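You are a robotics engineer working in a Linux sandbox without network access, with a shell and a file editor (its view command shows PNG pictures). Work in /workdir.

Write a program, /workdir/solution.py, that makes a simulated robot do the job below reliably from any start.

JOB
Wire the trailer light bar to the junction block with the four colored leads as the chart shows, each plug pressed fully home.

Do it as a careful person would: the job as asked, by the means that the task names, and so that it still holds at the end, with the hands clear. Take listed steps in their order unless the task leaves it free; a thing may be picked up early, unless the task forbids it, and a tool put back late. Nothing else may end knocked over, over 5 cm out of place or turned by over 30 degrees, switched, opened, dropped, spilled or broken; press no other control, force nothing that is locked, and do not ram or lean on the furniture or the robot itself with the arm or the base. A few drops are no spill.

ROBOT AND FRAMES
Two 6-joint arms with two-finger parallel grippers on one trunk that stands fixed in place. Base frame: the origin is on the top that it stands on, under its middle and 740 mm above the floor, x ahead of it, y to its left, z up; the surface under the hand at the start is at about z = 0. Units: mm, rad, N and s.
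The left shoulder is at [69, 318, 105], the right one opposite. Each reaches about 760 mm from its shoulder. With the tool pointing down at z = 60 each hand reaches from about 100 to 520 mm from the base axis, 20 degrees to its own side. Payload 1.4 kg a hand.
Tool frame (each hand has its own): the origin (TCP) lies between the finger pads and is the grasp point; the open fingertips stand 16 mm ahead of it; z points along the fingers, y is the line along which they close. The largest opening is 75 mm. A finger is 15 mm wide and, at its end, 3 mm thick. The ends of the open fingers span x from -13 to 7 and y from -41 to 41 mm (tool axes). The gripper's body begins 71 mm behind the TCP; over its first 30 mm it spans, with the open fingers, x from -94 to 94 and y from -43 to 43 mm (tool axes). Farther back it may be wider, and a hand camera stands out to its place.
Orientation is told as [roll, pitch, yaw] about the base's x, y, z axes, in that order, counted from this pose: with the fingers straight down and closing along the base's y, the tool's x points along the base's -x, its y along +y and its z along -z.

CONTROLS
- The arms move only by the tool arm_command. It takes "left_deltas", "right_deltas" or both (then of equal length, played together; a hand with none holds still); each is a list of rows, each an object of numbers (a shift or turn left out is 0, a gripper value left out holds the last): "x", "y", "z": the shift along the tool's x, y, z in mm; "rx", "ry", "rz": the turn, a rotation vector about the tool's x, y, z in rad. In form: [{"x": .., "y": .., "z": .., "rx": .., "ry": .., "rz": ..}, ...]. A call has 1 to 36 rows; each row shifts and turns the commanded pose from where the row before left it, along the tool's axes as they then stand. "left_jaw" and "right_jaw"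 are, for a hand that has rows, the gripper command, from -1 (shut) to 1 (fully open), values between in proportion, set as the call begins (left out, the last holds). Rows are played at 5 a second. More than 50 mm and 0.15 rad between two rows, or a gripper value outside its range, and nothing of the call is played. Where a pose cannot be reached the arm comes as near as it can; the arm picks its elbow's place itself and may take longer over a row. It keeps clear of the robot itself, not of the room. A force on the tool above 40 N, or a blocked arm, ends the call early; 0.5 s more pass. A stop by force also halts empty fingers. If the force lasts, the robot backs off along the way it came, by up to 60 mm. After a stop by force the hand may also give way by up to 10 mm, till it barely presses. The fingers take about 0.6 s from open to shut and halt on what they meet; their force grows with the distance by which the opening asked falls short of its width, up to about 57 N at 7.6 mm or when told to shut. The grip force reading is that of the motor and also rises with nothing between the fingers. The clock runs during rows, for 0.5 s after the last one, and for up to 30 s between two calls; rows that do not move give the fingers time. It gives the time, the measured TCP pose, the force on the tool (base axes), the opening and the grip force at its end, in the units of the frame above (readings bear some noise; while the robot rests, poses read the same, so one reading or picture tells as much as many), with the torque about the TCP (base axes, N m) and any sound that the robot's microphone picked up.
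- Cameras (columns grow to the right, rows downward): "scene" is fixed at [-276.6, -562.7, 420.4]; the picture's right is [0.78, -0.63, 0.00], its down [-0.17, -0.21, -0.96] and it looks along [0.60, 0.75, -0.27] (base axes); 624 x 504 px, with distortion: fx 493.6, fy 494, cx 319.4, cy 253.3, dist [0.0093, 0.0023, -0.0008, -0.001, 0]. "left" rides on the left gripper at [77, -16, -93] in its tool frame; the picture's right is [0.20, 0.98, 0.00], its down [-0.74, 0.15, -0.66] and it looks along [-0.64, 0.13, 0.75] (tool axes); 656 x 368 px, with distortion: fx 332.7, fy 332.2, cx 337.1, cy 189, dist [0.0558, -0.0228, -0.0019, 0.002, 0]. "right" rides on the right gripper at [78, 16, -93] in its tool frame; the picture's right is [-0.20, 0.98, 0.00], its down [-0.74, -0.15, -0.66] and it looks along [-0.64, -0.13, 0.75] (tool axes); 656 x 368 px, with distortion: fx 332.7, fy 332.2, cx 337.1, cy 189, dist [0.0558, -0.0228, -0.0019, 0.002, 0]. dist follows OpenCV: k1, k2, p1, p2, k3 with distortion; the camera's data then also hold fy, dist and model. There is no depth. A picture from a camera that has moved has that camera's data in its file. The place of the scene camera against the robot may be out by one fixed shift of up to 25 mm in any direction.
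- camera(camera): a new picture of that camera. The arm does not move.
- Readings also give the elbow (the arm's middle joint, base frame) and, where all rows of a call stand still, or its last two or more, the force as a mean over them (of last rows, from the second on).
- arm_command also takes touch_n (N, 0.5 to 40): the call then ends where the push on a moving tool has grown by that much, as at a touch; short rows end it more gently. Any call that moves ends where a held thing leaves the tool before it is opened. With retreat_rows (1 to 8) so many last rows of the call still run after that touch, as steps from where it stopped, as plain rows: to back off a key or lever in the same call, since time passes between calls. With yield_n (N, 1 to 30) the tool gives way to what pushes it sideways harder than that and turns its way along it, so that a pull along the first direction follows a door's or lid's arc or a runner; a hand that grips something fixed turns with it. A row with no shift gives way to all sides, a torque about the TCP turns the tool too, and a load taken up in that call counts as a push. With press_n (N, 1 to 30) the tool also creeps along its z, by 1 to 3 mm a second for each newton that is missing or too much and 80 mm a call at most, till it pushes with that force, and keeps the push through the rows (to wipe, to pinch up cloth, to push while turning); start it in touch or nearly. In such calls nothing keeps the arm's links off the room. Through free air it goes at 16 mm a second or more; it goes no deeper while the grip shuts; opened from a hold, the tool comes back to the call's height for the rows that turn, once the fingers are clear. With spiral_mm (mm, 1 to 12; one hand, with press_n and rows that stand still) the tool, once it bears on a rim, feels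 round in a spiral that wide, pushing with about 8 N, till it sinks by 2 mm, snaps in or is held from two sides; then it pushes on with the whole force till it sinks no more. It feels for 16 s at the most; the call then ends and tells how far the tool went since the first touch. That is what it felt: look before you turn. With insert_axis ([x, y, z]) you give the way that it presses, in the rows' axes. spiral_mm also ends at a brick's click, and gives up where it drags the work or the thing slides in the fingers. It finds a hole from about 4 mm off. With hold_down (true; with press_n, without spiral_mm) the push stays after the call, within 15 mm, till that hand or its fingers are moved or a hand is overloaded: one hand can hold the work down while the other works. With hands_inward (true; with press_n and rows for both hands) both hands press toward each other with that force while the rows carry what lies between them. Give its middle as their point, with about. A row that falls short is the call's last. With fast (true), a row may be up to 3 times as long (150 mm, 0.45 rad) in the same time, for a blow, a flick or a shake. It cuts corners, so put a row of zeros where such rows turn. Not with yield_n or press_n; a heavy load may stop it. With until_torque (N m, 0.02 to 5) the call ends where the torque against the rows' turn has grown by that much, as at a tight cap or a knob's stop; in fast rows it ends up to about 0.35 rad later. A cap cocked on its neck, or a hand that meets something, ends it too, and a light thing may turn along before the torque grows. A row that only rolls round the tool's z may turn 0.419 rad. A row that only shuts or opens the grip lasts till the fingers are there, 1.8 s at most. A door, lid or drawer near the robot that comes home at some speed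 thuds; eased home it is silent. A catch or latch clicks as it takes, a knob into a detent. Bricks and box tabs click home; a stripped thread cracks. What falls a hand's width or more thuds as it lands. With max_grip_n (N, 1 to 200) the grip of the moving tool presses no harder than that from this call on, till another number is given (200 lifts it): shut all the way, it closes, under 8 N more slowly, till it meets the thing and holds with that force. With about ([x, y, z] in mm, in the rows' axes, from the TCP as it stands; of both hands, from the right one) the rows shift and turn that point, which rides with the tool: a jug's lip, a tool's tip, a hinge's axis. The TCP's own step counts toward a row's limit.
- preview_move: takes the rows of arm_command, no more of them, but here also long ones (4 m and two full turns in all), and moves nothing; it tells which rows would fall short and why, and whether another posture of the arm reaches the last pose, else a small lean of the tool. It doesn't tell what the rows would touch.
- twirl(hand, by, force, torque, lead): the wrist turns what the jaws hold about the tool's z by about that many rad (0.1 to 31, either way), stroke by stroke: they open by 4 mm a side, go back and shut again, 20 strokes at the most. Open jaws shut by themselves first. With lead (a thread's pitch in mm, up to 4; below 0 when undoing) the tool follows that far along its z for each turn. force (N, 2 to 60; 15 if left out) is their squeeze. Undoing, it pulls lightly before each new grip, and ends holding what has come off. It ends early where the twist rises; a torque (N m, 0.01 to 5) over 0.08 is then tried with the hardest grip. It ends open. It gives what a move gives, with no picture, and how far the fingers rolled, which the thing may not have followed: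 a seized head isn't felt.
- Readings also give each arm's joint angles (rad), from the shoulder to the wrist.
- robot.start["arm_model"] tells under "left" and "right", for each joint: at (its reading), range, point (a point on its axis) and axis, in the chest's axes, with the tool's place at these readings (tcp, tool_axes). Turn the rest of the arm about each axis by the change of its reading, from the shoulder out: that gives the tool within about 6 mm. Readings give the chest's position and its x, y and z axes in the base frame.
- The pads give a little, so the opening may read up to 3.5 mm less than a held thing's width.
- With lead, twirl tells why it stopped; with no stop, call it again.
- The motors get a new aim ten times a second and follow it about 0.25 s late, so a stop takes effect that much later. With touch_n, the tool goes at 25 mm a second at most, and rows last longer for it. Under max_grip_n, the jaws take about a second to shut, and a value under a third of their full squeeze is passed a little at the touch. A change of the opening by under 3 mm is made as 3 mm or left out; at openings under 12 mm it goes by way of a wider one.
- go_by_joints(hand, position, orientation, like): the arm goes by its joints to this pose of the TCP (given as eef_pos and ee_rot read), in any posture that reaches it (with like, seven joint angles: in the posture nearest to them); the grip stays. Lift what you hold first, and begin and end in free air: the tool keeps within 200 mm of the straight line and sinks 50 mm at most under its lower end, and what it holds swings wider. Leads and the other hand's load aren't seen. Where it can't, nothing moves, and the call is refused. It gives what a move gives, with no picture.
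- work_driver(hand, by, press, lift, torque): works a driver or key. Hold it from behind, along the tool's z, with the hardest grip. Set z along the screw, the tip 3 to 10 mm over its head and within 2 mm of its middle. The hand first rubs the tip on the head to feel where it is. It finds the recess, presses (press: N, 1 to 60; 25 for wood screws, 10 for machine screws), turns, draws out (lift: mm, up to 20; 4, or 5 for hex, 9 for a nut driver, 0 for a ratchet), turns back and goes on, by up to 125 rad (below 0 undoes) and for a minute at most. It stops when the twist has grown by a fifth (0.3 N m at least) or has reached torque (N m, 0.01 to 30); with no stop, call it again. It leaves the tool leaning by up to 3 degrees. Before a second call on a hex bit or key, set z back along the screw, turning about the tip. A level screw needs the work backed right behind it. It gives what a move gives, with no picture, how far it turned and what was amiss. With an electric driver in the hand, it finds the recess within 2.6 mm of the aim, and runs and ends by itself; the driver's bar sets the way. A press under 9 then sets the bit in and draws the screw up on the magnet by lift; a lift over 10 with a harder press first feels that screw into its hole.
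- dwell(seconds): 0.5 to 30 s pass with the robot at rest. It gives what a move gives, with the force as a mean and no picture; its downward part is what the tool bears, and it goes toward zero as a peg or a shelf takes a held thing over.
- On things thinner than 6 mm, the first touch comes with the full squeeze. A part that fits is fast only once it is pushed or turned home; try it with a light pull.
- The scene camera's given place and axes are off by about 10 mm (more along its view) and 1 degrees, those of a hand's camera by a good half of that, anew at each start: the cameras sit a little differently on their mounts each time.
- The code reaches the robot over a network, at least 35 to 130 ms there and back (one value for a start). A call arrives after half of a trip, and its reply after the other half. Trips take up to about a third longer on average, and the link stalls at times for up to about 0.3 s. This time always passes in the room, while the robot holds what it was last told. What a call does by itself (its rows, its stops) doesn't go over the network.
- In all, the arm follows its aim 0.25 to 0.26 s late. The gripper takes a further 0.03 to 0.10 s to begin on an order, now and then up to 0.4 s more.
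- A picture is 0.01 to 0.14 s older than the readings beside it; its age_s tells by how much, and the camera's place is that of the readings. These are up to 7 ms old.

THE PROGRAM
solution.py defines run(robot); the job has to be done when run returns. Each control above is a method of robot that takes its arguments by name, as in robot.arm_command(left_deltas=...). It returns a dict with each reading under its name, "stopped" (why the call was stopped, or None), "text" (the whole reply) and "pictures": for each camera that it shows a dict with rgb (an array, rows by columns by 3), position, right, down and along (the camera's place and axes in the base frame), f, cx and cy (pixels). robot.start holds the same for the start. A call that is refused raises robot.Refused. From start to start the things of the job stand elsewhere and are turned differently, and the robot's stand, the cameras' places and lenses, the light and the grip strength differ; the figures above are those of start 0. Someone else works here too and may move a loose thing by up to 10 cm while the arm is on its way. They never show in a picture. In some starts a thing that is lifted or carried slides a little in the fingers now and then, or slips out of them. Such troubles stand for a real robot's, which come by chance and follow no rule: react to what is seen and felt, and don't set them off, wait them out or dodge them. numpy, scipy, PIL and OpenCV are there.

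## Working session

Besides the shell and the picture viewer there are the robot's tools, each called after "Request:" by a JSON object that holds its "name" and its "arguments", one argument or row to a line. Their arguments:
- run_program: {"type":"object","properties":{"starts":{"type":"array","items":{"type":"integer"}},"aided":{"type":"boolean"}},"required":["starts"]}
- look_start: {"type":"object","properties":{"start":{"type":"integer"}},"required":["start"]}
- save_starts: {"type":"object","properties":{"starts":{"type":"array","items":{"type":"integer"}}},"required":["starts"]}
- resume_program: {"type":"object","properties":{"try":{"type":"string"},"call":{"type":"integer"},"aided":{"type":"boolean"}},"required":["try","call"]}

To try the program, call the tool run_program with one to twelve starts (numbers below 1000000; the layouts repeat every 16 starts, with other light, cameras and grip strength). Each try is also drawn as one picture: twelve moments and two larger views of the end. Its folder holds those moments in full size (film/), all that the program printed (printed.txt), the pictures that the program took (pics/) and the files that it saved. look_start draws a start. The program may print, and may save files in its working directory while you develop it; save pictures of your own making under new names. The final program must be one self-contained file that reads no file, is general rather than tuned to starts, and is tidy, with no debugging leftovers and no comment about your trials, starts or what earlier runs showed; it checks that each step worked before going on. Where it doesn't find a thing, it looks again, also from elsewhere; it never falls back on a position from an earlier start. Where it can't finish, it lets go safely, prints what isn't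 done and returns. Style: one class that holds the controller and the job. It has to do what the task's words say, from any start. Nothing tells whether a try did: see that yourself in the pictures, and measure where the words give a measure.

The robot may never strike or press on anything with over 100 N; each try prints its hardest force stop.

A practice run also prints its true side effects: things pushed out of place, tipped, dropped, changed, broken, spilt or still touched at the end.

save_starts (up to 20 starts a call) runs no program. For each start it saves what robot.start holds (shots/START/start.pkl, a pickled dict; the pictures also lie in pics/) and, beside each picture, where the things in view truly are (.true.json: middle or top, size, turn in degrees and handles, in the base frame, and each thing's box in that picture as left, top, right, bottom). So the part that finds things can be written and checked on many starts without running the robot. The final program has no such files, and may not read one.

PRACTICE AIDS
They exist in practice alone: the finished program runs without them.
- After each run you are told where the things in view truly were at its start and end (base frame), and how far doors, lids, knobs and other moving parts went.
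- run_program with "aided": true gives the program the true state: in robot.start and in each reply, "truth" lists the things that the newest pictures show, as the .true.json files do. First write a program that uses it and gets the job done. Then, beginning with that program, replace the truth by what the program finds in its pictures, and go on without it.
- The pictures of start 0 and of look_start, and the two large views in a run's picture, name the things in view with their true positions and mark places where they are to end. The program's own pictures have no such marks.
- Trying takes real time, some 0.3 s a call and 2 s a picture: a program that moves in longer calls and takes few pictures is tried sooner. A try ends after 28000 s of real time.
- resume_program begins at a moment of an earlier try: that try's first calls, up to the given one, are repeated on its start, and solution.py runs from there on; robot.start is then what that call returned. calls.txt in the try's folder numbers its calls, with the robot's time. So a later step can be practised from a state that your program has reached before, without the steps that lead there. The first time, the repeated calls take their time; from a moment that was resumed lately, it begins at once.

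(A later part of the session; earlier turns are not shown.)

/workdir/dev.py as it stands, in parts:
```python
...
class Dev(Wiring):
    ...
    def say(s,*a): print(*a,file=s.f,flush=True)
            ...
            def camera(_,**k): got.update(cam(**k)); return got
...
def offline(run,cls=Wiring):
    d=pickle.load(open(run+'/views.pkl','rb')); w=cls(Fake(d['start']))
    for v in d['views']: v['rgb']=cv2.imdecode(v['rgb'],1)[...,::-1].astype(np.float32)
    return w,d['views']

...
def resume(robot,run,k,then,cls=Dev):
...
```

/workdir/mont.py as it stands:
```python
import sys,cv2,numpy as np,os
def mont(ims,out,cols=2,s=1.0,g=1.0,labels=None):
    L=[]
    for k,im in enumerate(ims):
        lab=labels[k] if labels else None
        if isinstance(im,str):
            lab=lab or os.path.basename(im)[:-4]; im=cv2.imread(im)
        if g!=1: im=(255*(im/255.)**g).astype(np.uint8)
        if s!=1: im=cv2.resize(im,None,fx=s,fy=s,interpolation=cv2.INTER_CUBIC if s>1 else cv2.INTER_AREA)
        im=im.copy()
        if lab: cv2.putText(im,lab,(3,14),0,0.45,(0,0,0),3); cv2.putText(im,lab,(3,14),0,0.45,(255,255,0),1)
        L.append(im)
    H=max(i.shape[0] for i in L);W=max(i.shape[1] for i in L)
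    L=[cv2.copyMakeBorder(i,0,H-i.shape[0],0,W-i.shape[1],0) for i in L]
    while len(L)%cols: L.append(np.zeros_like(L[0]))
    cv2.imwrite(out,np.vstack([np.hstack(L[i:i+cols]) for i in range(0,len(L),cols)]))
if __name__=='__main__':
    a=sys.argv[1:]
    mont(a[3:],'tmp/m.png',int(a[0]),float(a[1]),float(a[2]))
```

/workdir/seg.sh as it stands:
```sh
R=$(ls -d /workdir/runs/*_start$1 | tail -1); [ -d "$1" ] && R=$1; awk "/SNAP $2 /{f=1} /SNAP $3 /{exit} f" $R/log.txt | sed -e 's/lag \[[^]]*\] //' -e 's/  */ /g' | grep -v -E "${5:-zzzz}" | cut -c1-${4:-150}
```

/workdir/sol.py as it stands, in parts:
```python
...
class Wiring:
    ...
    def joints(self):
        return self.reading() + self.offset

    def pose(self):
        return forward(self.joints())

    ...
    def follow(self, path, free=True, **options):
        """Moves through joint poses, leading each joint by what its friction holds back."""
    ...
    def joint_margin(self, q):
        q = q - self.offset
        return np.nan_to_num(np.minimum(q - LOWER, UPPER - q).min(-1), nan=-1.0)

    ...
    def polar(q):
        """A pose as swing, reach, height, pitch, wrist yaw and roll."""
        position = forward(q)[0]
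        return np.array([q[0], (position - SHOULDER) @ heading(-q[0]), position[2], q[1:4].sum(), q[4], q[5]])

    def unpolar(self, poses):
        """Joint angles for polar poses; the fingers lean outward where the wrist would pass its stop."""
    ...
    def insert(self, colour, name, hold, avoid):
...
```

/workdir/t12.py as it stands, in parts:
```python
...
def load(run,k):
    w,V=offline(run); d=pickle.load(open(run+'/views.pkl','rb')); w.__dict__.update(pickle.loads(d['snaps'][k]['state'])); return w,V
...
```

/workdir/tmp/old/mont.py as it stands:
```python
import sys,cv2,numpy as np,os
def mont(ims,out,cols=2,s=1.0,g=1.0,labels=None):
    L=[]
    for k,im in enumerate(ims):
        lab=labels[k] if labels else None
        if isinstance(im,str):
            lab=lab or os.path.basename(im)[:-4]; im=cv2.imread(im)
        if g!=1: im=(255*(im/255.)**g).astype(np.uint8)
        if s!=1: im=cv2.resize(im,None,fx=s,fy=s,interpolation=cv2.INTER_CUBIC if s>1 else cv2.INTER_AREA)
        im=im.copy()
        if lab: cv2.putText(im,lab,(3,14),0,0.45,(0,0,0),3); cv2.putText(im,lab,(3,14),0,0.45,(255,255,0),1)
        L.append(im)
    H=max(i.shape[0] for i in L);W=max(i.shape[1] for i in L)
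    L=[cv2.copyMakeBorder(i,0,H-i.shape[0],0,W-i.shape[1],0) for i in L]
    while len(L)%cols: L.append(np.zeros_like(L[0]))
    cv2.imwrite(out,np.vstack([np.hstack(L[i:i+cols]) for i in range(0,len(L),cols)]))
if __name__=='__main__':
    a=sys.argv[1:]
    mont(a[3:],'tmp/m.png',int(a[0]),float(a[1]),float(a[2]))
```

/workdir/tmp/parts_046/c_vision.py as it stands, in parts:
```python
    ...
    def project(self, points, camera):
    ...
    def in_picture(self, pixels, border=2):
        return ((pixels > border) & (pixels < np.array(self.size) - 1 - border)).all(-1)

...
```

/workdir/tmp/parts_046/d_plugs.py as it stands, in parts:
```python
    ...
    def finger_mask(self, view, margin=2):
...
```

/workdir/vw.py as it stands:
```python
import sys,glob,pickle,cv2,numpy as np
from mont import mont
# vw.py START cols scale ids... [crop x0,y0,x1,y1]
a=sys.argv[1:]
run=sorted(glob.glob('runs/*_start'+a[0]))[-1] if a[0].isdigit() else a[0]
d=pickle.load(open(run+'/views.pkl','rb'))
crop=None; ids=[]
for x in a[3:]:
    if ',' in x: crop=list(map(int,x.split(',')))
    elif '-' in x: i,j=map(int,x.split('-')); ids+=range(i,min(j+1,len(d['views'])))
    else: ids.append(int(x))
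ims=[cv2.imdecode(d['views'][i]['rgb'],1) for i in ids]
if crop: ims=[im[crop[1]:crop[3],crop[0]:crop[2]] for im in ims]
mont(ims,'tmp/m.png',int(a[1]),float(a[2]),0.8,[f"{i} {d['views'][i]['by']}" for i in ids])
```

```bash
cd /workdir && python sm.py 41 | tail -12; python - <<'E'
import pickle,numpy as np
d=pickle.load(open('runs/046_start41/views.pkl','rb'))
for i,v in enumerate(d['views']):
    if i>=44 and i<75: print(i,v['by'],[(t['centre'],t.get('tilt')) for t in v['truth'] if 'white bullet' in t['name']])
E
python vw.py 41 3 0.8 52 53 54 55 56 57
```

```text
#18 white GROUND: v46 pick(-148,-174 167d a116) q3 laid[-160 -120 9] 160
#20 white GROUND: v49 pick(-146,-141 174d a61) piv OK
#23 white 1: !none found
#24 :
RESULT 7 7 2:b54/0 3:y54/1 4:g54/0 GROUND:w54/0 LEFT:y54/0 RIGHT:g54/0 TAIL:b54/0 t 601.1
#25 white 1: !none found
#26 :
RESULT 7 7 2:b54/0 3:y54/1 4:g54/0 GROUND:w54/0 LEFT:y54/0 RIGHT:g54/0 TAIL:b54/0 t 686.8
#27 white 1: !none found
#28 :
RESULT 7 7 2:b54/0 3:y54/1 4:g54/0 GROUND:w54/0 LEFT:y54/0 RIGHT:g54/0 TAIL:b54/0 t 757.7
real time 956 calls 306 band [ 4.366 12.327 12.77   7.861  9.856  6.605]
44 check_hold [([122.0, 56.0, 8.0], 95), ([141.0, 67.0, 7.0], 90)]
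45 insert [([115.0, 47.0, 7.0], 90), ([129.0, 60.0, 8.0], 87)]
46 view_of [([115.0, 47.0, 7.0], 90), ([129.0, 60.0, 8.0], 87)]
47 approach [([115.0, 47.0, 7.0], 90), ([129.0, 60.0, 8.0], 87)]
48 approach [([115.0, 47.0, 7.0], 90), ([129.0, 60.0, 8.0], 87)]
49 view_of [([117.0, 105.0, 9.0], 88), ([116.0, 83.0, 8.0], 90)]
50 approach [([117.0, 105.0, 9.0], 88), ([116.0, 83.0, 8.0], 90)]
51 approach [([117.0, 105.0, 9.0], 88), ([116.0, 83.0, 8.0], 90)]
52 check_hold [([137.0, 80.0, 12.0], 66), ([133.0, 70.0, 38.0], 92)]
53 check_hold [([216.0, 92.0, 21.0], 32), ([224.0, 94.0, 53.0], 11)]
54 insert [([341.0, 99.0, 79.0], 88), ([418.0, 168.0, 77.0], 1)]
55 view_of [([345.0, 175.0, 35.0], 68), ([416.0, 170.0, 54.0], 0)]
56 view_of [([345.0, 175.0, 35.0], 68), ([416.0, 170.0, 54.0], 0)]
57 view_of [([345.0, 175.0, 35.0], 68), ([416.0, 170.0, 54.0], 0)]
58 view_of [([345.0, 175.0, 35.0], 68), ([416.0, 170.0, 54.0], 0)]
59 view_of [([345.0, 175.0, 35.0], 68), ([416.0, 170.0, 54.0], 0)]
60 view_of [([345.0, 175.0, 35.0], 68), ([416.0, 170.0, 54.0], 0)]
61 view_of [([345.0, 175.0, 35.0], 68), ([416.0, 170.0, 54.0], 0)]
62 view_of [([345.0, 175.0, 35.0], 68), ([416.0, 170.0, 54.0], 0)]
63 view_of [([345.0, 175.0, 35.0], 68), ([416.0, 170.0, 54.0], 0)]
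64 view_of [([345.0, 175.0, 35.0], 68), ([416.0, 170.0, 54.0], 0)]
65 view_of [([345.0, 175.0, 35.0], 68), ([416.0, 170.0, 54.0], 0)]
66 view_of [([345.0, 175.0, 35.0], 68), ([416.0, 170.0, 54.0], 0)]
67 view_of [([345.0, 175.0, 35.0], 68), ([416.0, 170.0, 54.0], 0)]
68 view_of [([345.0, 175.0, 35.0], 68), ([416.0, 170.0, 54.0], 0)]
69 view_of [([345.0, 175.0, 35.0], 68), ([416.0, 170.0, 54.0], 0)]
70 view_of [([345.0, 175.0, 35.0], 68), ([416.0, 170.0, 54.0], 0)]
71 view_of [([345.0, 175.0, 35.0], 68), ([416.0, 170.0, 54.0], 0)]
72 view_of [([345.0, 175.0, 35.0], 68), ([416.0, 170.0, 54.0], 0)]
73 view_of [([345.0, 175.0, 35.0], 68), ([416.0, 170.0, 54.0], 0)]
74 view_of [([345.0, 175.0, 35.0], 68), ([416.0, 170.0, 54.0], 0)]
```

View /workdir/tmp/m.png

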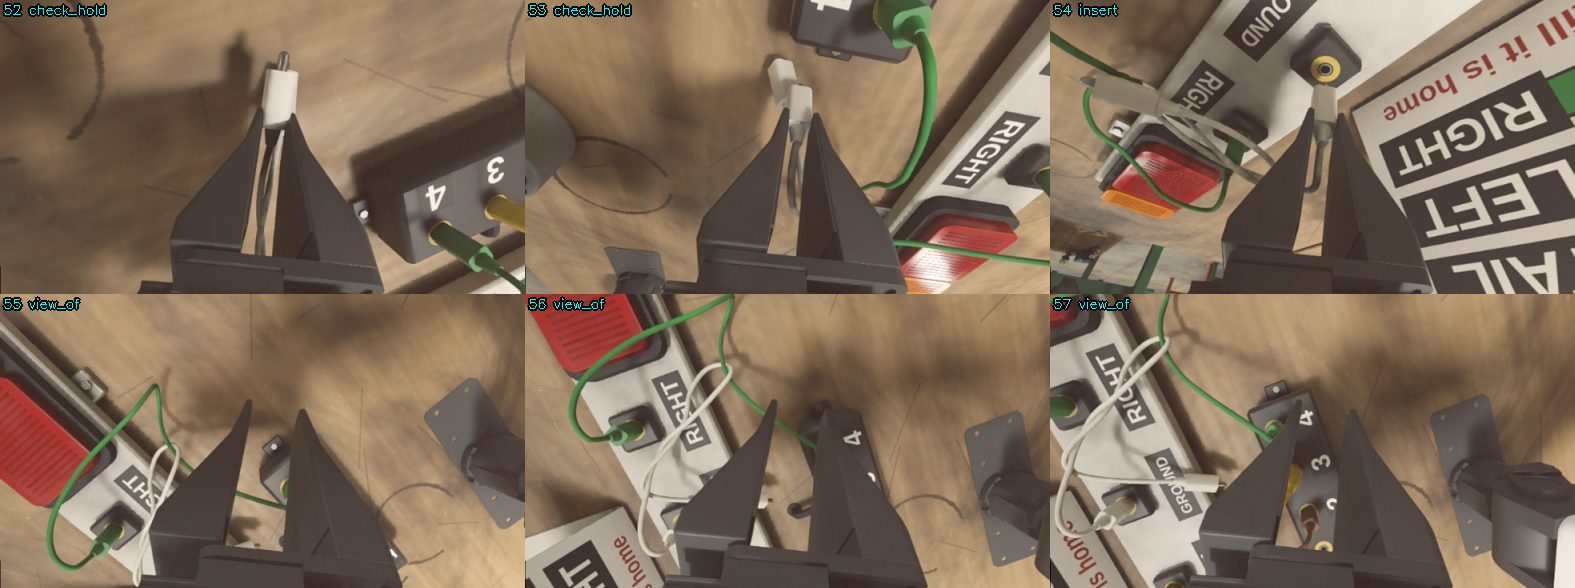

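```bash
cd /workdir && cat > t25.py <<'E'
from dev import *
import t12
w,V=offline('runs/046_start41')
tiles=[]
for i in range(55,len(V)):
    v=V[i]; w.offset,w.mount,w.fixture=v['offset'],v['mount'],v['fixture']
    c=np.array([345,175,35.])+w.fixture[0]-[259.5,220,0]
    px=w.project(c,w.camera(v))
    if w.in_picture(px,30) and not w.finger_mask(v)[int(px[1]),int(px[0])]:
        x,y=px.astype(int); t=cv2.copyMakeBorder(v['rgb'].astype(np.uint8),80,80,80,80,0)[y:y+160,x:x+160]
        t=cv2.resize(t,None,fx=2,fy=2,interpolation=cv2.INTER_CUBIC); cv2.putText(t,str(i),(3,14),0,0.5,(0,255,255),1); tiles.append(t)
    if len(tiles)==10: break
tiles+= [tiles[0]*0]*(10-len(tiles))
cv2.imwrite('tmp/m.png',np.vstack([np.hstack(tiles[:5]),np.hstack(tiles[5:])])[...,::-1])
E
python t25.py; cat t12.py | head -20; cat t15.py | head -20
```

```text
from dev import *
from mont import mont
def load(run,k):
    w,V=offline(run); d=pickle.load(open(run+'/views.pkl','rb')); w.__dict__.update(pickle.loads(d['snaps'][k]['state'])); return w,V
if __name__=='__main__':
  ims=[]
  for run,k,colour,ids in (('runs/022_start20',3,'yellow',(13,14,16,17)),('runs/022_start20',20,'green',(82,83,85,86))):
    w,V=load(run,k)
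    for i in ids:
        v=V[i]; sh=w.fixture[0]-[259.5,270,0]
        T=[(np.array(t['centre'])+sh,t['tilt']) for t in v['truth'] if 'plug' in t['name'] and colour in t['name'] and t['centre'][2]<40]
        print(i,[(w.to_fixture(c).round(),t) for c,t in T],[(round(o,2),w.to_fixture(c).round()) for o,c,d in w.find_plugs(v,colour)])
        if not T: continue
        m=w.solid_mask(v,SOLIDS[SOLIDS[:, 4] > 20] + [-1, 1, -1, 1, 1]); like=w.likeness(v,colour)
        p=w.project(T[0][0],w.camera(v)).astype(int); im=v['rgb'].copy(); im[...,2]+=80*m
        crop=lambda a: cv2.getRectSubPix(a.astype(np.float32),(90,90),(float(p[0]),float(p[1])))
        ims+=[np.clip(crop(im),0,255).astype(np.uint8)[...,::-1].copy(),cv2.cvtColor((255*crop(like)).astype(np.uint8),cv2.COLOR_GRAY2BGR)]
  mont(ims,'tmp/m.png',8,2,0.8,['']*len(ims))
from t12 import *
def parts(w,q,opening):
    position, axes, shoulder, elbow, wrist = linkage(q - w.offset)
    centres, radii = w.spheres(position, axes, opening); radii=np.maximum(radii,8); foot=SHOULDER*[1,1,0]
    G=[segment_distance(centres, shoulder[..., None, :], elbow[..., None, :]) - 30,segment_distance(centres, foot, shoulder[..., None, :] + 6 * UP) - 44,box_distance(centres, foot - [34, 103, 0], foot + [34, 103, 58]),np.linalg.norm(centres[..., :2], axis=-1) - 55]
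    return [(np.round((g-radii).min(-1)),(g-radii).argmin(-1)) for g in G]
def at(w,q): w.reading=lambda: q
if __name__=='__main__':
  w,V=load('runs/030_start25',9); w.opening=lambda:25.
  for vi,tl in ((25,15),(26,11)):
    v=V[vi]; at(w,v['q']); pl=w.note_plugs(v)['brown']
    g=[w.best_grasp(*p) for p in pl]; print([(x.cost,x.quarter,x.tilt,x.middle.round()) if x else None for x in g]); g=min(filter(None,g),key=lambda x:x.cost)
    goal=inverse(g.place+50*UP-g.axes@PINCH,g.axes); path=w.route(goal,TRANSIT,25,1.2); P=parts(w,path,25)
    for i,q in enumerate(path): print(i+1,forward(q)[0].round(),q.round(2),[(int(a[i]),int(b[i])) for a,b in P])
```

View /workdir/tmp/m.png

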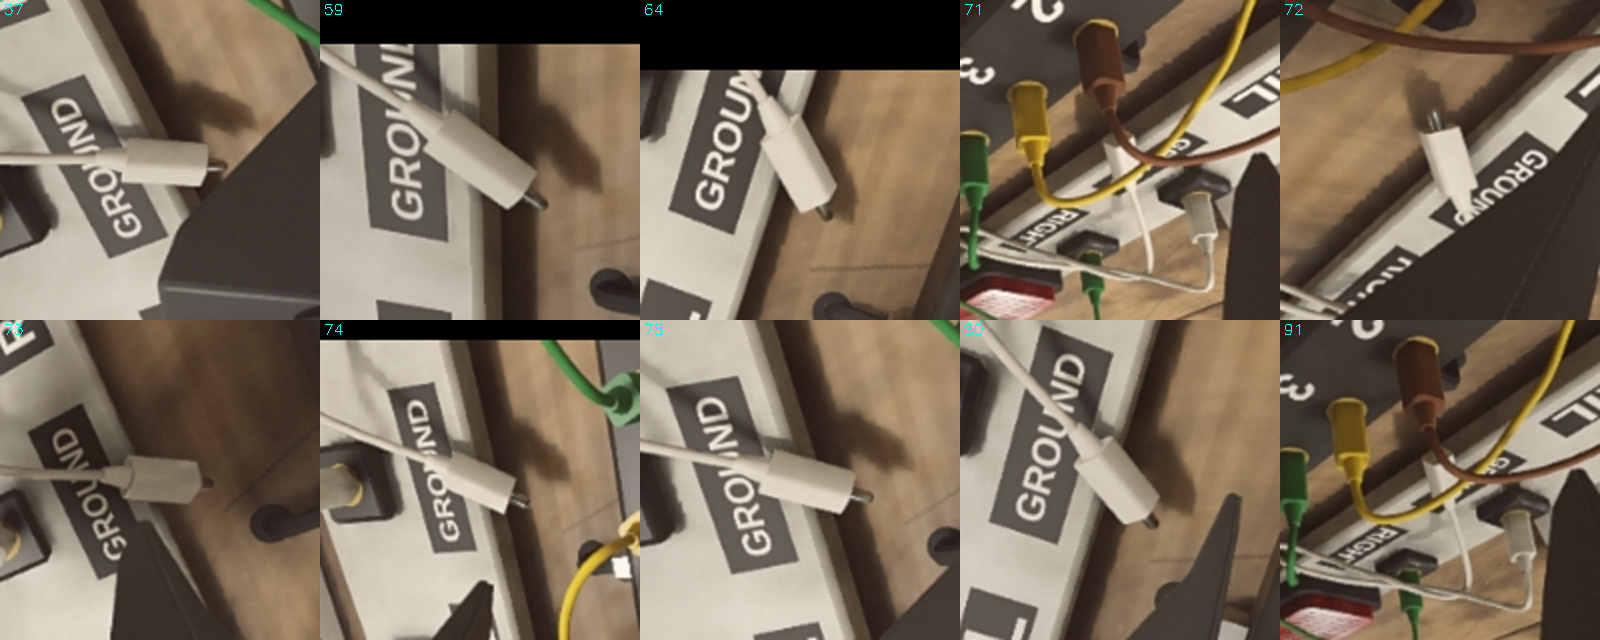

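```bash
cd /workdir && grep SNAP runs/046_start41/log.txt | sed -n 19,25p; cat > x8.py <<'E'
import sol
from dev import *
class Z(Dev):
    def scene(s,tag):
        r=s.robot.camera(camera='scene'); cv2.imwrite(f'sc_{tag}.png',r['pictures']['scene']['rgb'][...,::-1])
        s.say('  SCENE',tag,s.pose()[0].round(),[(t['centre'],t.get('tilt')) for t in r['truth'] if 'white' in t['name']])
def go(w,colour,name,hold):
    w.scene('0')
    a=w.polar(w.joints()); P=[]
    for z,pitch in ((150,a[3]),(250,a[3]-0.1),(350,2.5),(450,2.1),(550,1.7)):
        b=a.copy(); b[2]=z; b[3]=pitch; b[1]=330
        q=w.unpolar(np.linspace(w.polar(w.joints()),b,6)[1:]); w.say(w.joint_margin(q))
        w.follow(q); w.robot.dwell(seconds=1.5); w.scene(str(z))
    w.insert(colour,name,hold,[]); w.scene('end')
E
cat > solution.py <<'E'
import sys; sys.path.insert(0,'/workdir')
from x8 import *
def run(robot): resume(robot,'046_start41',22,go,Z)
E
```

```text
SNAP 18 call 249 connect ['white', 'GROUND']
SNAP 19 call 259 lay_down ['white']
SNAP 20 call 264 connect ['white', 'GROUND']
SNAP 21 call 277 stand_up ['white']
SNAP 22 call 286 insert ['white', 'GROUND']
SNAP 23 call 303 connect ['white', '1']
SNAP 24 call 335 inspect []
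```

Request:
{"name": "resume_program", "arguments": {
  "try": "046_start41",
  "call": 286,
  "aided": true
}}

```text
start 41: the program ran to its end; ended at 515 s after 13 calls; force stops 0; side effects: bar lead white b is still touched; bar lead white is still touched; picture: runs/048_start41/film.png
truly, at the start (base frame, mm): white lamp lead middle [168.0, -25.0, 5.0]; white bullet plug middle [95.0, 92.0, 7.0], turned -163.0 degrees; white bullet plug middle [134.0, 95.0, 7.0], turned -137.0 degrees; brown lamp lead middle [224.0, 547.0, 3.0]; brown bullet plug middle [186.0, 417.0, 7.0], turned 73.0 degrees; brown bullet plug middle [214.0, 420.0, 7.0], turned -138.0 degrees; yellow lamp lead middle [271.0, 528.0, 3.0]; yellow bullet plug middle [290.0, 391.0, 7.0], turned -173.0 degrees; yellow bullet plug middle [327.0, 416.0, 7.0], turned -169.0 degrees; green lamp lead middle [193.0, -48.0, 3.0]; green bullet plug middle [218.0, 86.0, 7.0], turned 130.0 degrees; green bullet plug middle [259.0, 64.0, 7.0], turned -162.0 degrees; light bar chart middle [586.0, 347.0, 133.0], turned -92.0 degrees
truly, at the end (base frame, mm): white lamp lead middle [268.0, 37.0, 339.0]; white bullet plug middle [230.0, 37.0, 272.0], turned -141.0 degrees; white bullet plug middle [272.0, 13.0, 421.0], turned -168.0 degrees; brown lamp lead middle [373.0, 318.0, 77.0]; brown bullet plug middle [416.0, 270.0, 54.0], turned -125.0 degrees; brown bullet plug middle [258.0, 243.0, 54.0], turned -169.0 degrees; yellow lamp lead middle [315.0, 327.0, 60.0]; yellow bullet plug middle [258.0, 197.0, 54.0], turned 121.0 degrees; yellow bullet plug middle [416.0, 370.0, 54.0], turned -104.0 degrees; green lamp lead middle [317.0, 83.0, 170.0]; green bullet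 plug middle [416.0, 70.0, 54.0], turned -66.0 degrees; green bullet plug middle [258.0, 151.0, 54.0], turned -155.0 degrees
  r = _umath_linalg.det(a, signature=signature)
```

```bash
cd /workdir && cut -c1-260 runs/048_start41/log.txt | head -30; python - <<'E'
import cv2,numpy as np
ims=[cv2.imread(f'runs/048_start41/sc_{t}.png') for t in ('0','150','250','350','450')]
ims=[i for i in ims if i is not None]; ims+=[ims[0]*0]*(6-len(ims))
cv2.imwrite('tmp/m.png',np.vstack([np.hstack(ims[:3]),np.hstack(ims[3:])]))
E
```

```text
  SCENE 0 [219.  96.  84.] [([259.0, 10.0, 60.0], None), ([219.0, 93.0, 21.0], 31), ([224.0, 94.0, 53.0], 11)]
[0.346 0.284 0.219 0.148 0.071]
   . 5 go<resume t 500.9 p [257.7  38.8 148.9] lag [  7.  24. -32.  17.   1.  10.] F [-1.9, 2.9, -2.8] o 12.9 53.0 
  SCENE 150 [258.  39. 149.] [([283.0, -22.0, 80.0], None), ([284.0, 41.0, 43.0], 22), ([263.0, 35.0, 119.0], 11)]
[0.035 0.035 0.035 0.041 0.079]
   . 5 go<resume t 504.9 p [257.2  37.3 247.9] lag [  5. -18.  13. -22.   0.   1.] F [-0.4, 0.6, -0.5] o 12.9 53.0 
  SCENE 250 [257.  37. 248.] [([274.0, -4.0, 170.0], None), ([280.0, 37.0, 123.0], 13), ([266.0, 26.0, 219.0], 11)]
[0.05  0.035 0.039 0.048 0.065]
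   . 5 go<resume t 508.6 p [257.8  37.  350.9] lag [  5. -13.  -6. -18.  -1.  -6.] F [1.3, -1.0, 1.9] o 12.9 53.0 
  SCENE 350 [258.  37. 351.] [([274.0, 18.0, 274.0], None), ([278.0, 53.0, 231.0], 18), ([269.0, 19.0, 327.0], 30)]
[0.062 0.066 0.069 0.069 0.06 ]
   . 5 go<resume t 512.4 p [258.4  36.6 438. ] lag [  4.  -3. -10. -28. -11.  -2.] F [0.3, 1.6, -4.1] o 12.9 52.9 
  SCENE 450 [258.  37. 438.] [([268.0, 37.0, 339.0], None), ([230.0, 37.0, 272.0], 14), ([272.0, 13.0, 421.0], 47)]
[ 0.044  0.05  -1.    -1.    -1.   ]
Traceback (most recent call last):
  File "/workdir/dev.py", line 108, in resume
    try: then(w,*sn['args'])
         ~~~~^^^^^^^^^^^^^^^
  File "/workdir/x8.py", line 13, in go
    w.follow(q); w.robot.dwell(seconds=1.5); w.scene(str(z))
    ~~~~~~~~^^^
  File "/workdir/sol.py", line 294, in follow
    done = self.play(np.array(commands), **options)
  File "/workdir/dev.py", line 27, in play
    r=super().play(commands,**k); L=s.state; s.calls+=1
  File "/workdir/sol.py", line 248, in play
    turns = turn_between(axes[:-1], axes[1:])
  File "/workdir/sol.py", line 92, in turn_between
    return Rotation.from_matrix(np.swapaxes(a, -1, -2) @ b).as_rotvec()
           ~~~~~~~~~~~~~~~~~~~~^^^^^^^^^^^^^^^^^^^^^^^^^^^^
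```

View /workdir/tmp/m.png

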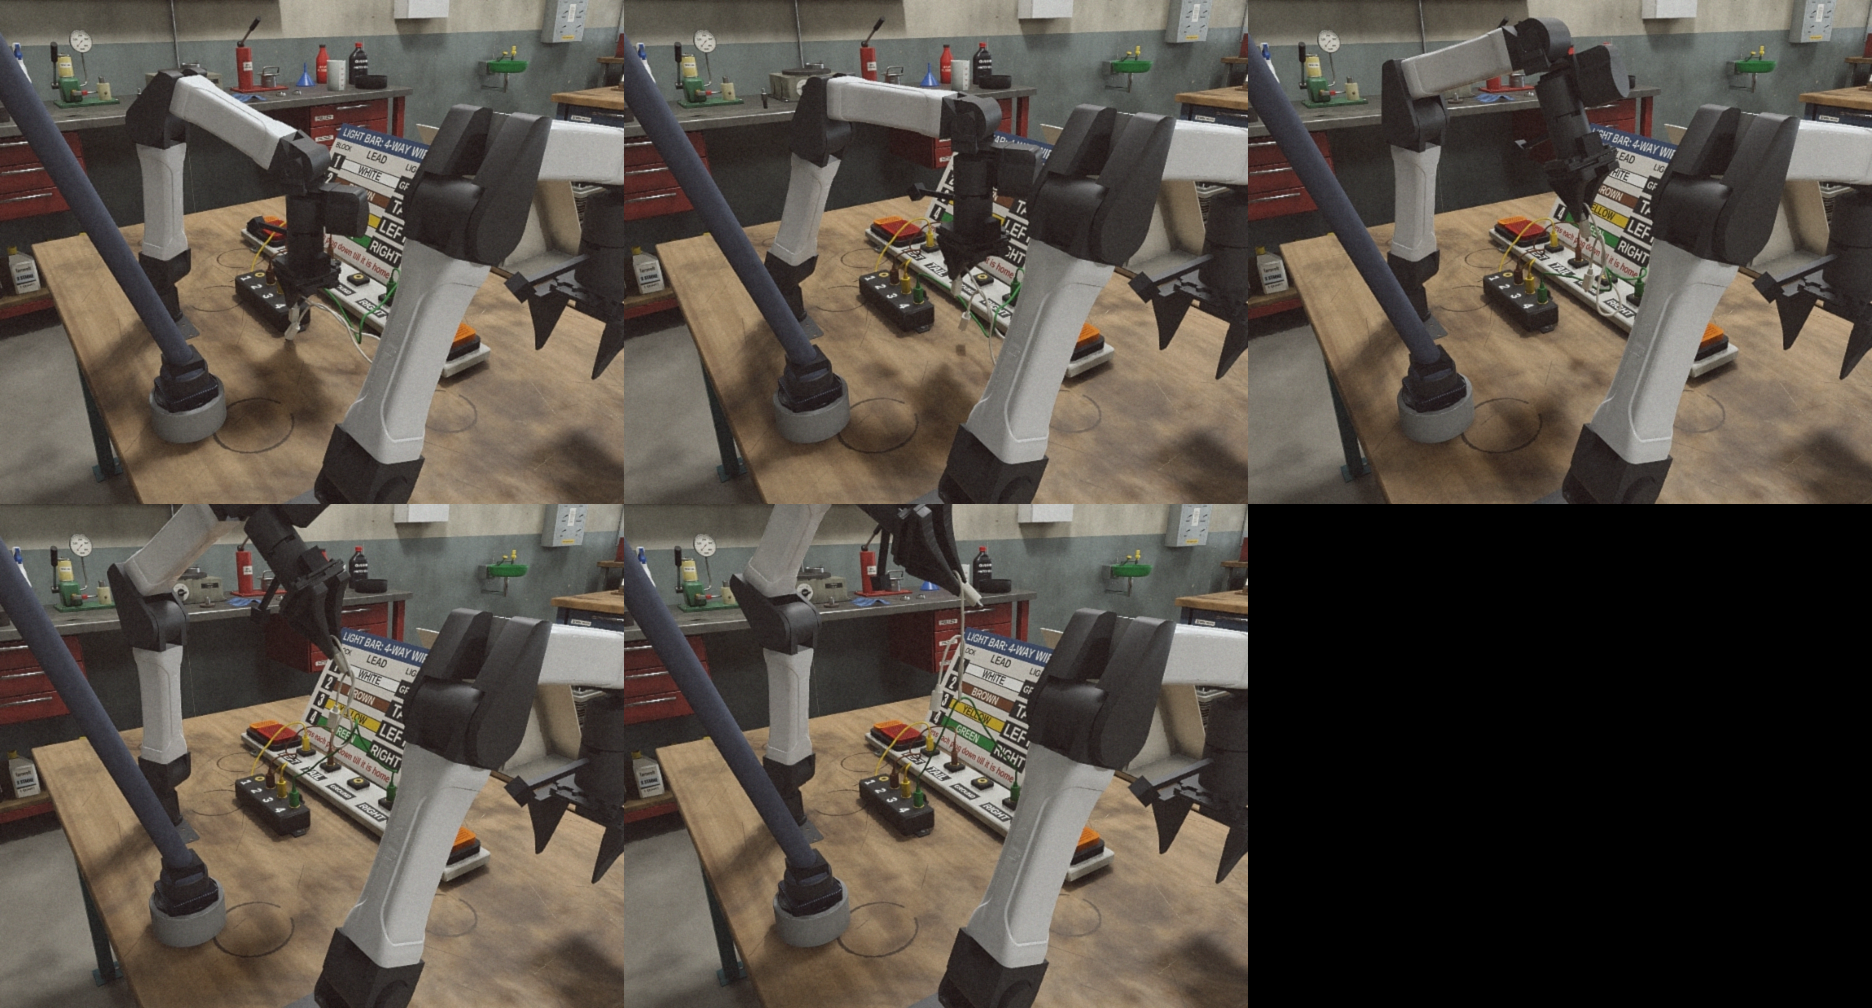

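```bash
cd /workdir && python sm.py 41 | head -12; python vw.py 41 3 0.95 5 6 31 32 37 38 43 44 46
```

```text
== 048_start41
Traceback (most recent call last):
real time 36 calls 233 band [ 4.695 10.681 10.697 11.955  6.919  5.5  ]Traceback (most recent call last):
  File "/workdir/vw.py", line 12, in <module>
    ims=[cv2.imdecode(d['views'][i]['rgb'],1) for i in ids]
                      ~~~~~~~~~~^^^
IndexError: list index out of range
```

View /workdir/tmp/m.png

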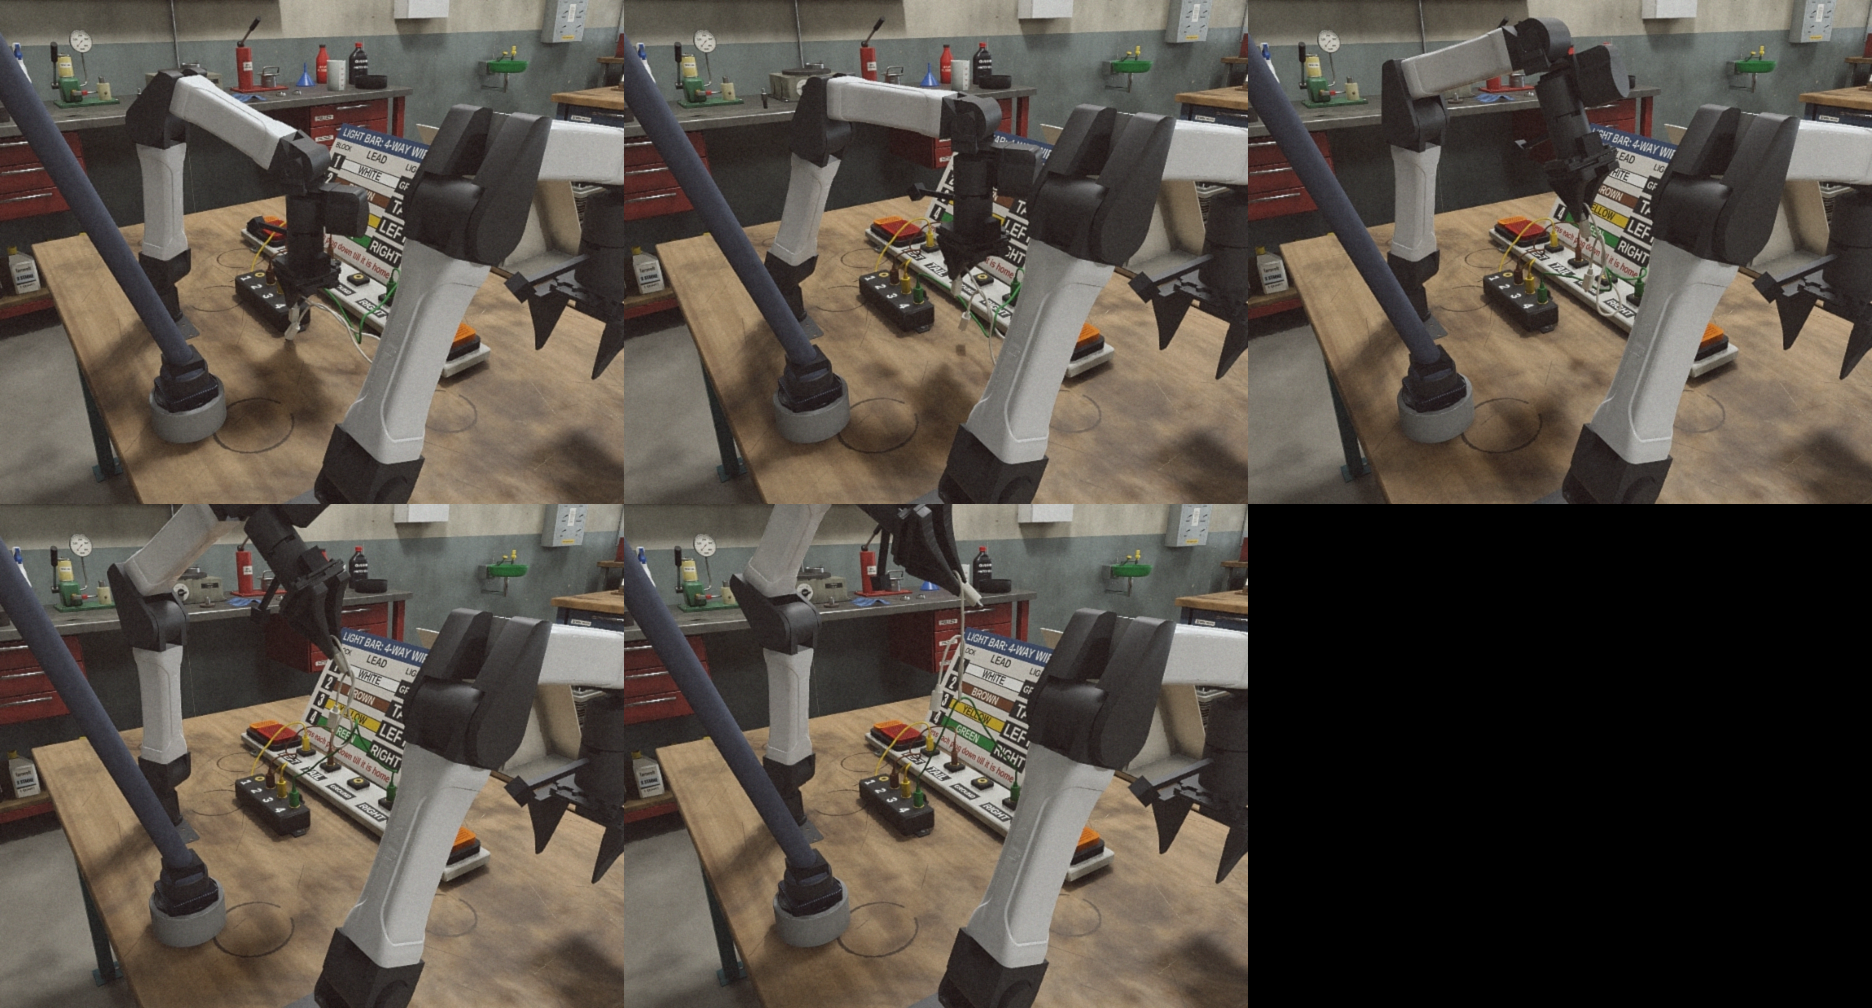

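```bash
cd /workdir && python sm.py runs/046_start41 | head -9; python vw.py runs/046_start41 3 0.8 1 33 34 39 40 45 46 49 53
```

```text
== 046_start41
#0 yellow LEFT: v7 pick(67,200 283d a61) piv OK
#3 yellow 3: v13 pick(18,153 272d a79) sq8>13.7 piv OK
#6 brown 2: v19 pick(-79,120 193d a61) piv OK
#9 brown TAIL: v26 pick(-93,177 352d a61) piv OK
#12 green RIGHT: v32 pick(-42,-137 67d a61) piv OK
#15 green 4: v40 pick(68,-85 113d a70) piv OK
#18 white GROUND: v46 pick(-148,-174 167d a116) q3 laid[-160 -120 9] 160
#20 white GROUND: v49 pick(-146,-141 174d a61) piv OK
```

View /workdir/tmp/m.png

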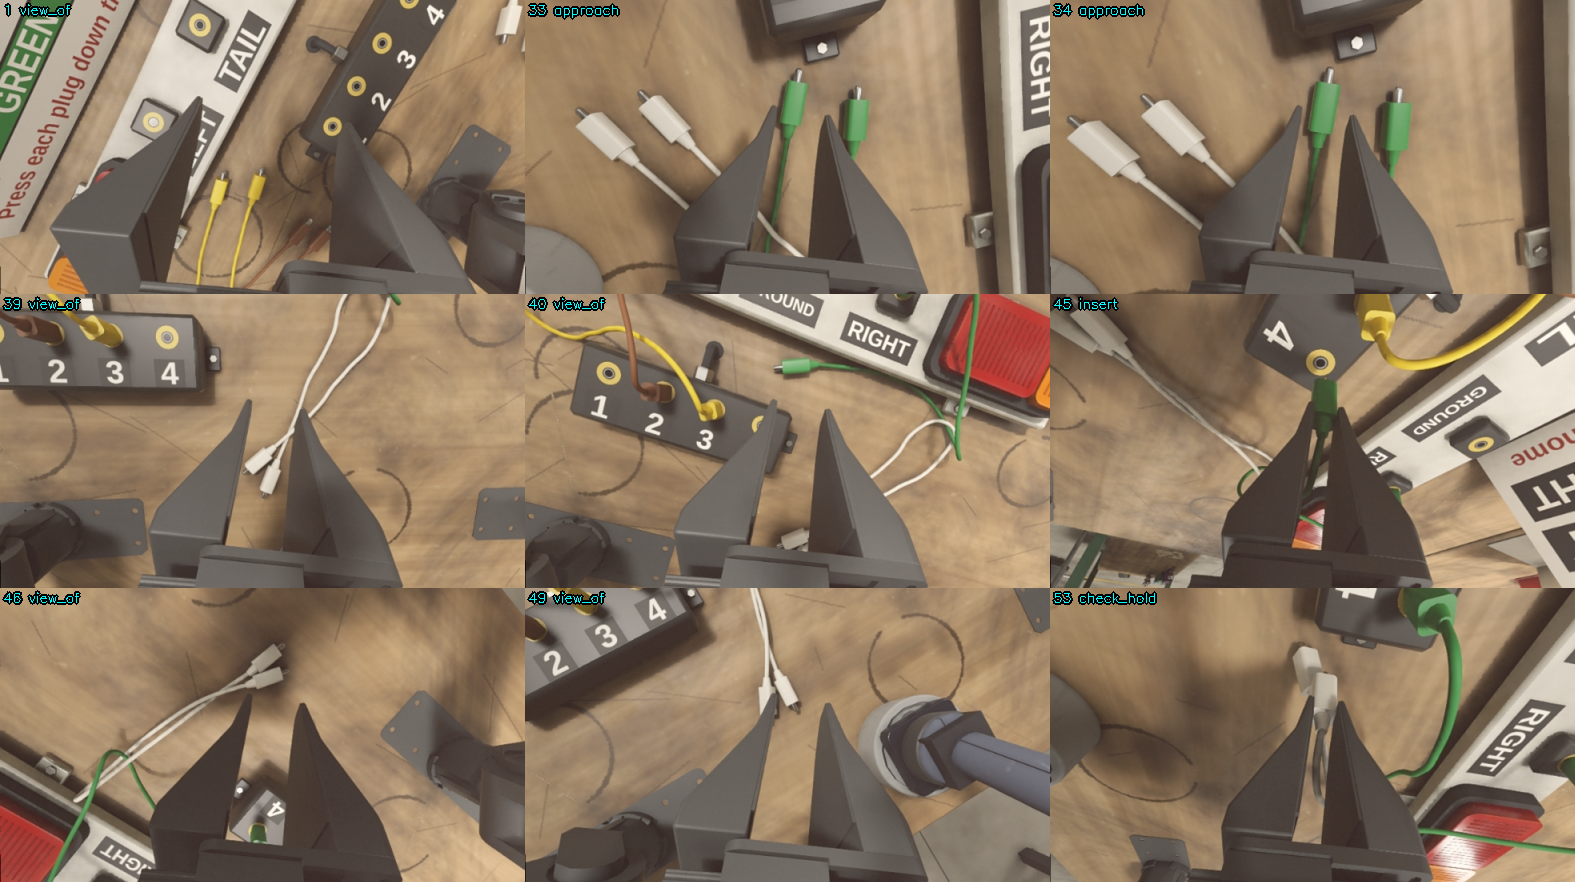

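```bash
cd /workdir && python sm.py runs/046_start40 | sed -n 2,9p; sh seg.sh runs/046_start40 13 21 175 "probe|HOLD|LOOK|confirm" 2>/dev/null | head -70; python vw.py runs/046_start40 3 0.8 25 28 31 34 35 38 39 42 43
```

```text
#0 yellow LEFT: v7 pick(44,174 242d a90) piv OK
#3 yellow 3: v13 pick(43,133 233d a90) sq8>13.4 piv OK
#6 brown 2: v19 pick(-89,181 254d a61) piv OK
#9 brown TAIL: v25 pick(-66,97 197d a90) q1 !slipped out on the way
#11 brown TAIL: v28 pick(-61,98 195d a116) q3 laid[-100 140 9] 220
#13 brown TAIL: v31 pick(-96,136 179d a61) sq8>13.6 !a lead caught on the way laid[-140 180 9] 140
#16 brown TAIL: v35 pick(-111,163 167d a61) sq8>13.6 !a lead caught on the way laid[-160 200 9] 140
#19 brown TAIL: v39 pick(-157,197 163d a61) piv OK
SNAP 13 call 158 connect ['brown', 'TAIL']
 . 12 travel<view_of t 287.4 p [233.1 425.9 178.8] F [-0.1, -0.2, 1.4] o 24.3 0.0 
PICK brown [-96. 136. 7.] 179 cost 0.3 angle 61 lean -9
 . 13 travel<approach t 294.2 p [182.8 403.4 70.4] F [-2.3, -0.5, 0.4] o 24.3 0.0 
 find 32 brown [(0.82, [-96, 135, 8], 179)] truth [([-2, 23, 54], 0), ([-97, 134, 7], 90)]
 . 1 travel<approach t 297.0 p [185.2 402.9 44.7] F [0.9, 1.5, -0.3] o 24.3 0.0 
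 find 33 brown [(0.84, [-96, 135, 8], 178)] truth [([-2, 23, 54], 0), ([-97, 134, 7], 90)]
GRASP q 0 cost 0.3 tilt 0.5 lean -0.15 off [ 8.5 -0.3 1.9]
 . 1 pick<pick t 298.2 p [184. 405.5 38.7] F [0.5, 0.6, 1.9] o 24.1 0.0 
 . 4 pick<pick t 299.6 p [184.7 406. 24.5] F [-0.8, 1.1, 4.0] o 24.1 0.1 
 . 1 grip<close_on t 302.1 p [184.1 405.1 22.8] F [0.9, 0.4, 3.8] o 14.5 10.9 
 . 1 grip<close_on t 303.3 p [184.2 404.5 23.3] F [1.4, 2.0, 5.0] o 24.7 0.2 
 . 6 close_on<close_on t 305.0 p [182.2 408.1 30.7] F [0.2, 0.4, 0.7] o 25.3 0.0 
 . 1 grip<close_on t 307.8 p [181.8 408.2 30.3] F [0.2, -0.3, 1.1] o 13.3 12.2 
 . 6 push<close_on t 309.5 p [184.6 408.4 27.1] F [-0.9, 0.6, 18.1] o 13.4 13.1 
 . 1 grip<close_on t 310.9 p [188. 408.6 20.2] F [-0.3, 0.7, 15.2] o 14.5 3.6 
 . 5 unload<close_on t 312.4 p [185.5 408. 22.6] F [-0.4, -2.1, 1.9] o 14.5 3.3 
 . 1 grip<close_on t 313.8 p [185.6 408.4 22.5] F [0.4, -0.4, -0.6] o 13.6 10.7 
SQUARED 8 13.6
 . 4 pick<pick t 315.1 p [211.1 403.6 58.2] F [-1.9, -0.1, -0.2] o 13.6 11.5 
SNAP 14 call 176 stand_up ['brown']
 PIVOT [-34. 93. 0.] slant 46
 . 5 travel<carry t 316.9 p [217.5 399.3 79.8] F [1.9, 0.2, 0.5] o 13.6 11.1 
 . 5 travel<carry t 318.5 p [232.2 390.5 78. ] F [5.0, -2.1, -0.9] o 13.6 10.7 
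 . 4 travel<carry t 319.8 p [267.3 379.5 74.5] F [16.3, -7.6, -6.9] o 13.4 10.0 
 . 14 travel<carry t 323.4 p [212.3 403.7 57.4] F [0.0, 0.8, 0.5] o 13.6 10.4 
TROUBLE a lead caught on the way
SNAP 15 call 180 lay_down ['brown']
 . 5 travel<carry t 325.2 p [182. 411.3 80.1] F [2.1, 0.0, -0.1] o 13.6 10.6 
 . 4 travel<carry t 326.6 p [172.7 415.1 47.7] F [1.0, 0.0, 0.5] o 13.6 10.4 
 . 6 lay_down<lay_down t 328.4 p [159.7 430.2 27. ] F [8.0, -8.9, 17.8] o 13.8 11.9 
 . 3 unload<let_go t 329.5 p [161.2 429.1 26.9] F [-1.2, 0.6, 1.9] o 13.6 10.5 
 . 1 grip<let_go t 330.9 p [162.4 430.2 27.4] F [-1.1, 0.7, 1.0] o 25.7 0.1 
LAID brown [-140. 180. 9.] 140
SNAP 16 call 185 connect ['brown', 'TAIL']
 . 26 travel<view_of t 342.0 p [156.9 406.2 176.5] F [1.6, -0.2, 1.0] o 25.5 0.0 
PICK brown [-111. 163. 7.] 167 cost 0.3 angle 61 lean -9
 . 23 travel<approach t 352.9 p [167. 431.4 74.8] F [-0.2, -0.2, 0.3] o 25.5 0.0 
 find 36 brown [(0.81, [-112, 164, 8], 166)] truth [([-2, 23, 54], 0), ([-113, 163, 7], 90)]
 . 1 travel<approach t 354.6 p [165.9 429.7 46.6] F [-0.3, 1.1, 1.1] o 25.5 0.0 
 find 37 brown [(0.83, [-112, 164, 8], 166)] truth [([-2, 23, 54], 0), ([-113, 163, 7], 90)]
GRASP q 0 cost 0.3 tilt 0.5 lean -0.15 off [ 8.3 -2. 1.9]
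 . 1 pick<pick t 355.8 p [166.2 431.9 38.7] F [2.2, 1.8, 0.0] o 25.5 0.1 
 . 4 pick<pick t 357.6 p [166.5 429.7 23.3] F [2.1, 0.0, 6.5] o 25.0 0.0 
 . 1 grip<close_on t 360.2 p [167. 430.9 22.7] F [1.4, 0.4, 4.3] o 14.5 14.5 
 . 1 grip<close_on t 361.1 p [166.1 427.9 23.2] F [1.1, 0.2, 4.5] o 24.8 0.1 
 . 6 close_on<close_on t 362.9 p [161.9 433.4 28.9] F [0.3, -0.5, 1.6] o 25.3 0.0 
 . 1 grip<close_on t 365.4 p [160.9 433.3 27.9] F [1.5, 0.0, 1.8] o 13.8 13.1 
 . 6 push<close_on t 367.2 p [164.2 433.3 25.3] F [-1.8, -0.7, 15.3] o 13.8 13.2 
 . 1 grip<close_on t 368.5 p [167.4 432.1 20.3] F [-1.8, 0.0, 13.8] o 13.9 3.3 
 . 4 unload<close_on t 369.9 p [164.5 432. 22.6] F [1.3, -0.5, 1.1] o 13.9 4.0 
 . 1 grip<close_on t 371.2 p [164.5 432.1 22.6] F [0.1, -0.4, 0.7] o 13.6 13.0 
SQUARED 8 13.6
 . 4 pick<pick t 372.6 p [191.9 426.6 55.9] F [-1.9, -0.1, -0.8] o 13.6 13.3 
SNAP 17 call 205 stand_up ['brown']
 PIVOT [-34. 93. 0.] slant 53
 . 5 travel<carry t 374.4 p [199.9 420. 79.7] F [0.8, 1.3, 0.0] o 13.6 13.8 
 . 5 travel<carry t 375.9 p [218.9 406.2 78. ] F [3.5, -1.2, 0.4] o 13.6 13.5 
 . 5 travel<carry t 377.5 p [263. 384.6 74.4] F [13.5, -4.8, -7.1] o 13.4 12.4 
 . 15 travel<carry t 381.2 p [192.6 423.6 52.9] F [0.4, 0.2, 1.1] o 13.6 13.3 
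TROUBLE a lead caught on the way
SNAP 18 call 209 lay_down ['brown']
 . 5 travel<carry t 383.1 p [161.8 435.7 80.6] F [2.0, 0.9, 0.8] o 13.6 13.4 
 . 4 travel<carry t 384.5 p [141.4 440.5 50.6] F [0.2, 0.1, 1.5] o 13.6 13.3 
 . 5 lay_down<lay_down t 386.0 p [112.1 465.3 26.8] F [2.5, -0.4, 0.0] o 13.6 13.5 
 . 1 unload<let_go t 386.8 p [111.6 465.1 26.9] F [-0.5, -0.7, -0.2] o 13.6 13.1 
 . 1 grip<let_go t 388.1 p [110.9 464.9 26.7] F [0.2, -1.0, -0.4] o 25.7 0.0 
LAID brown [-160. 200. 9.] 140
SNAP 19 call 214 connect ['brown', 'TAIL']
 . 29 travel<view_of t 400.2 p [114.1 457.3 184. ] F [0.9, 0.7, 1.4] o 25.7 0.1 
```

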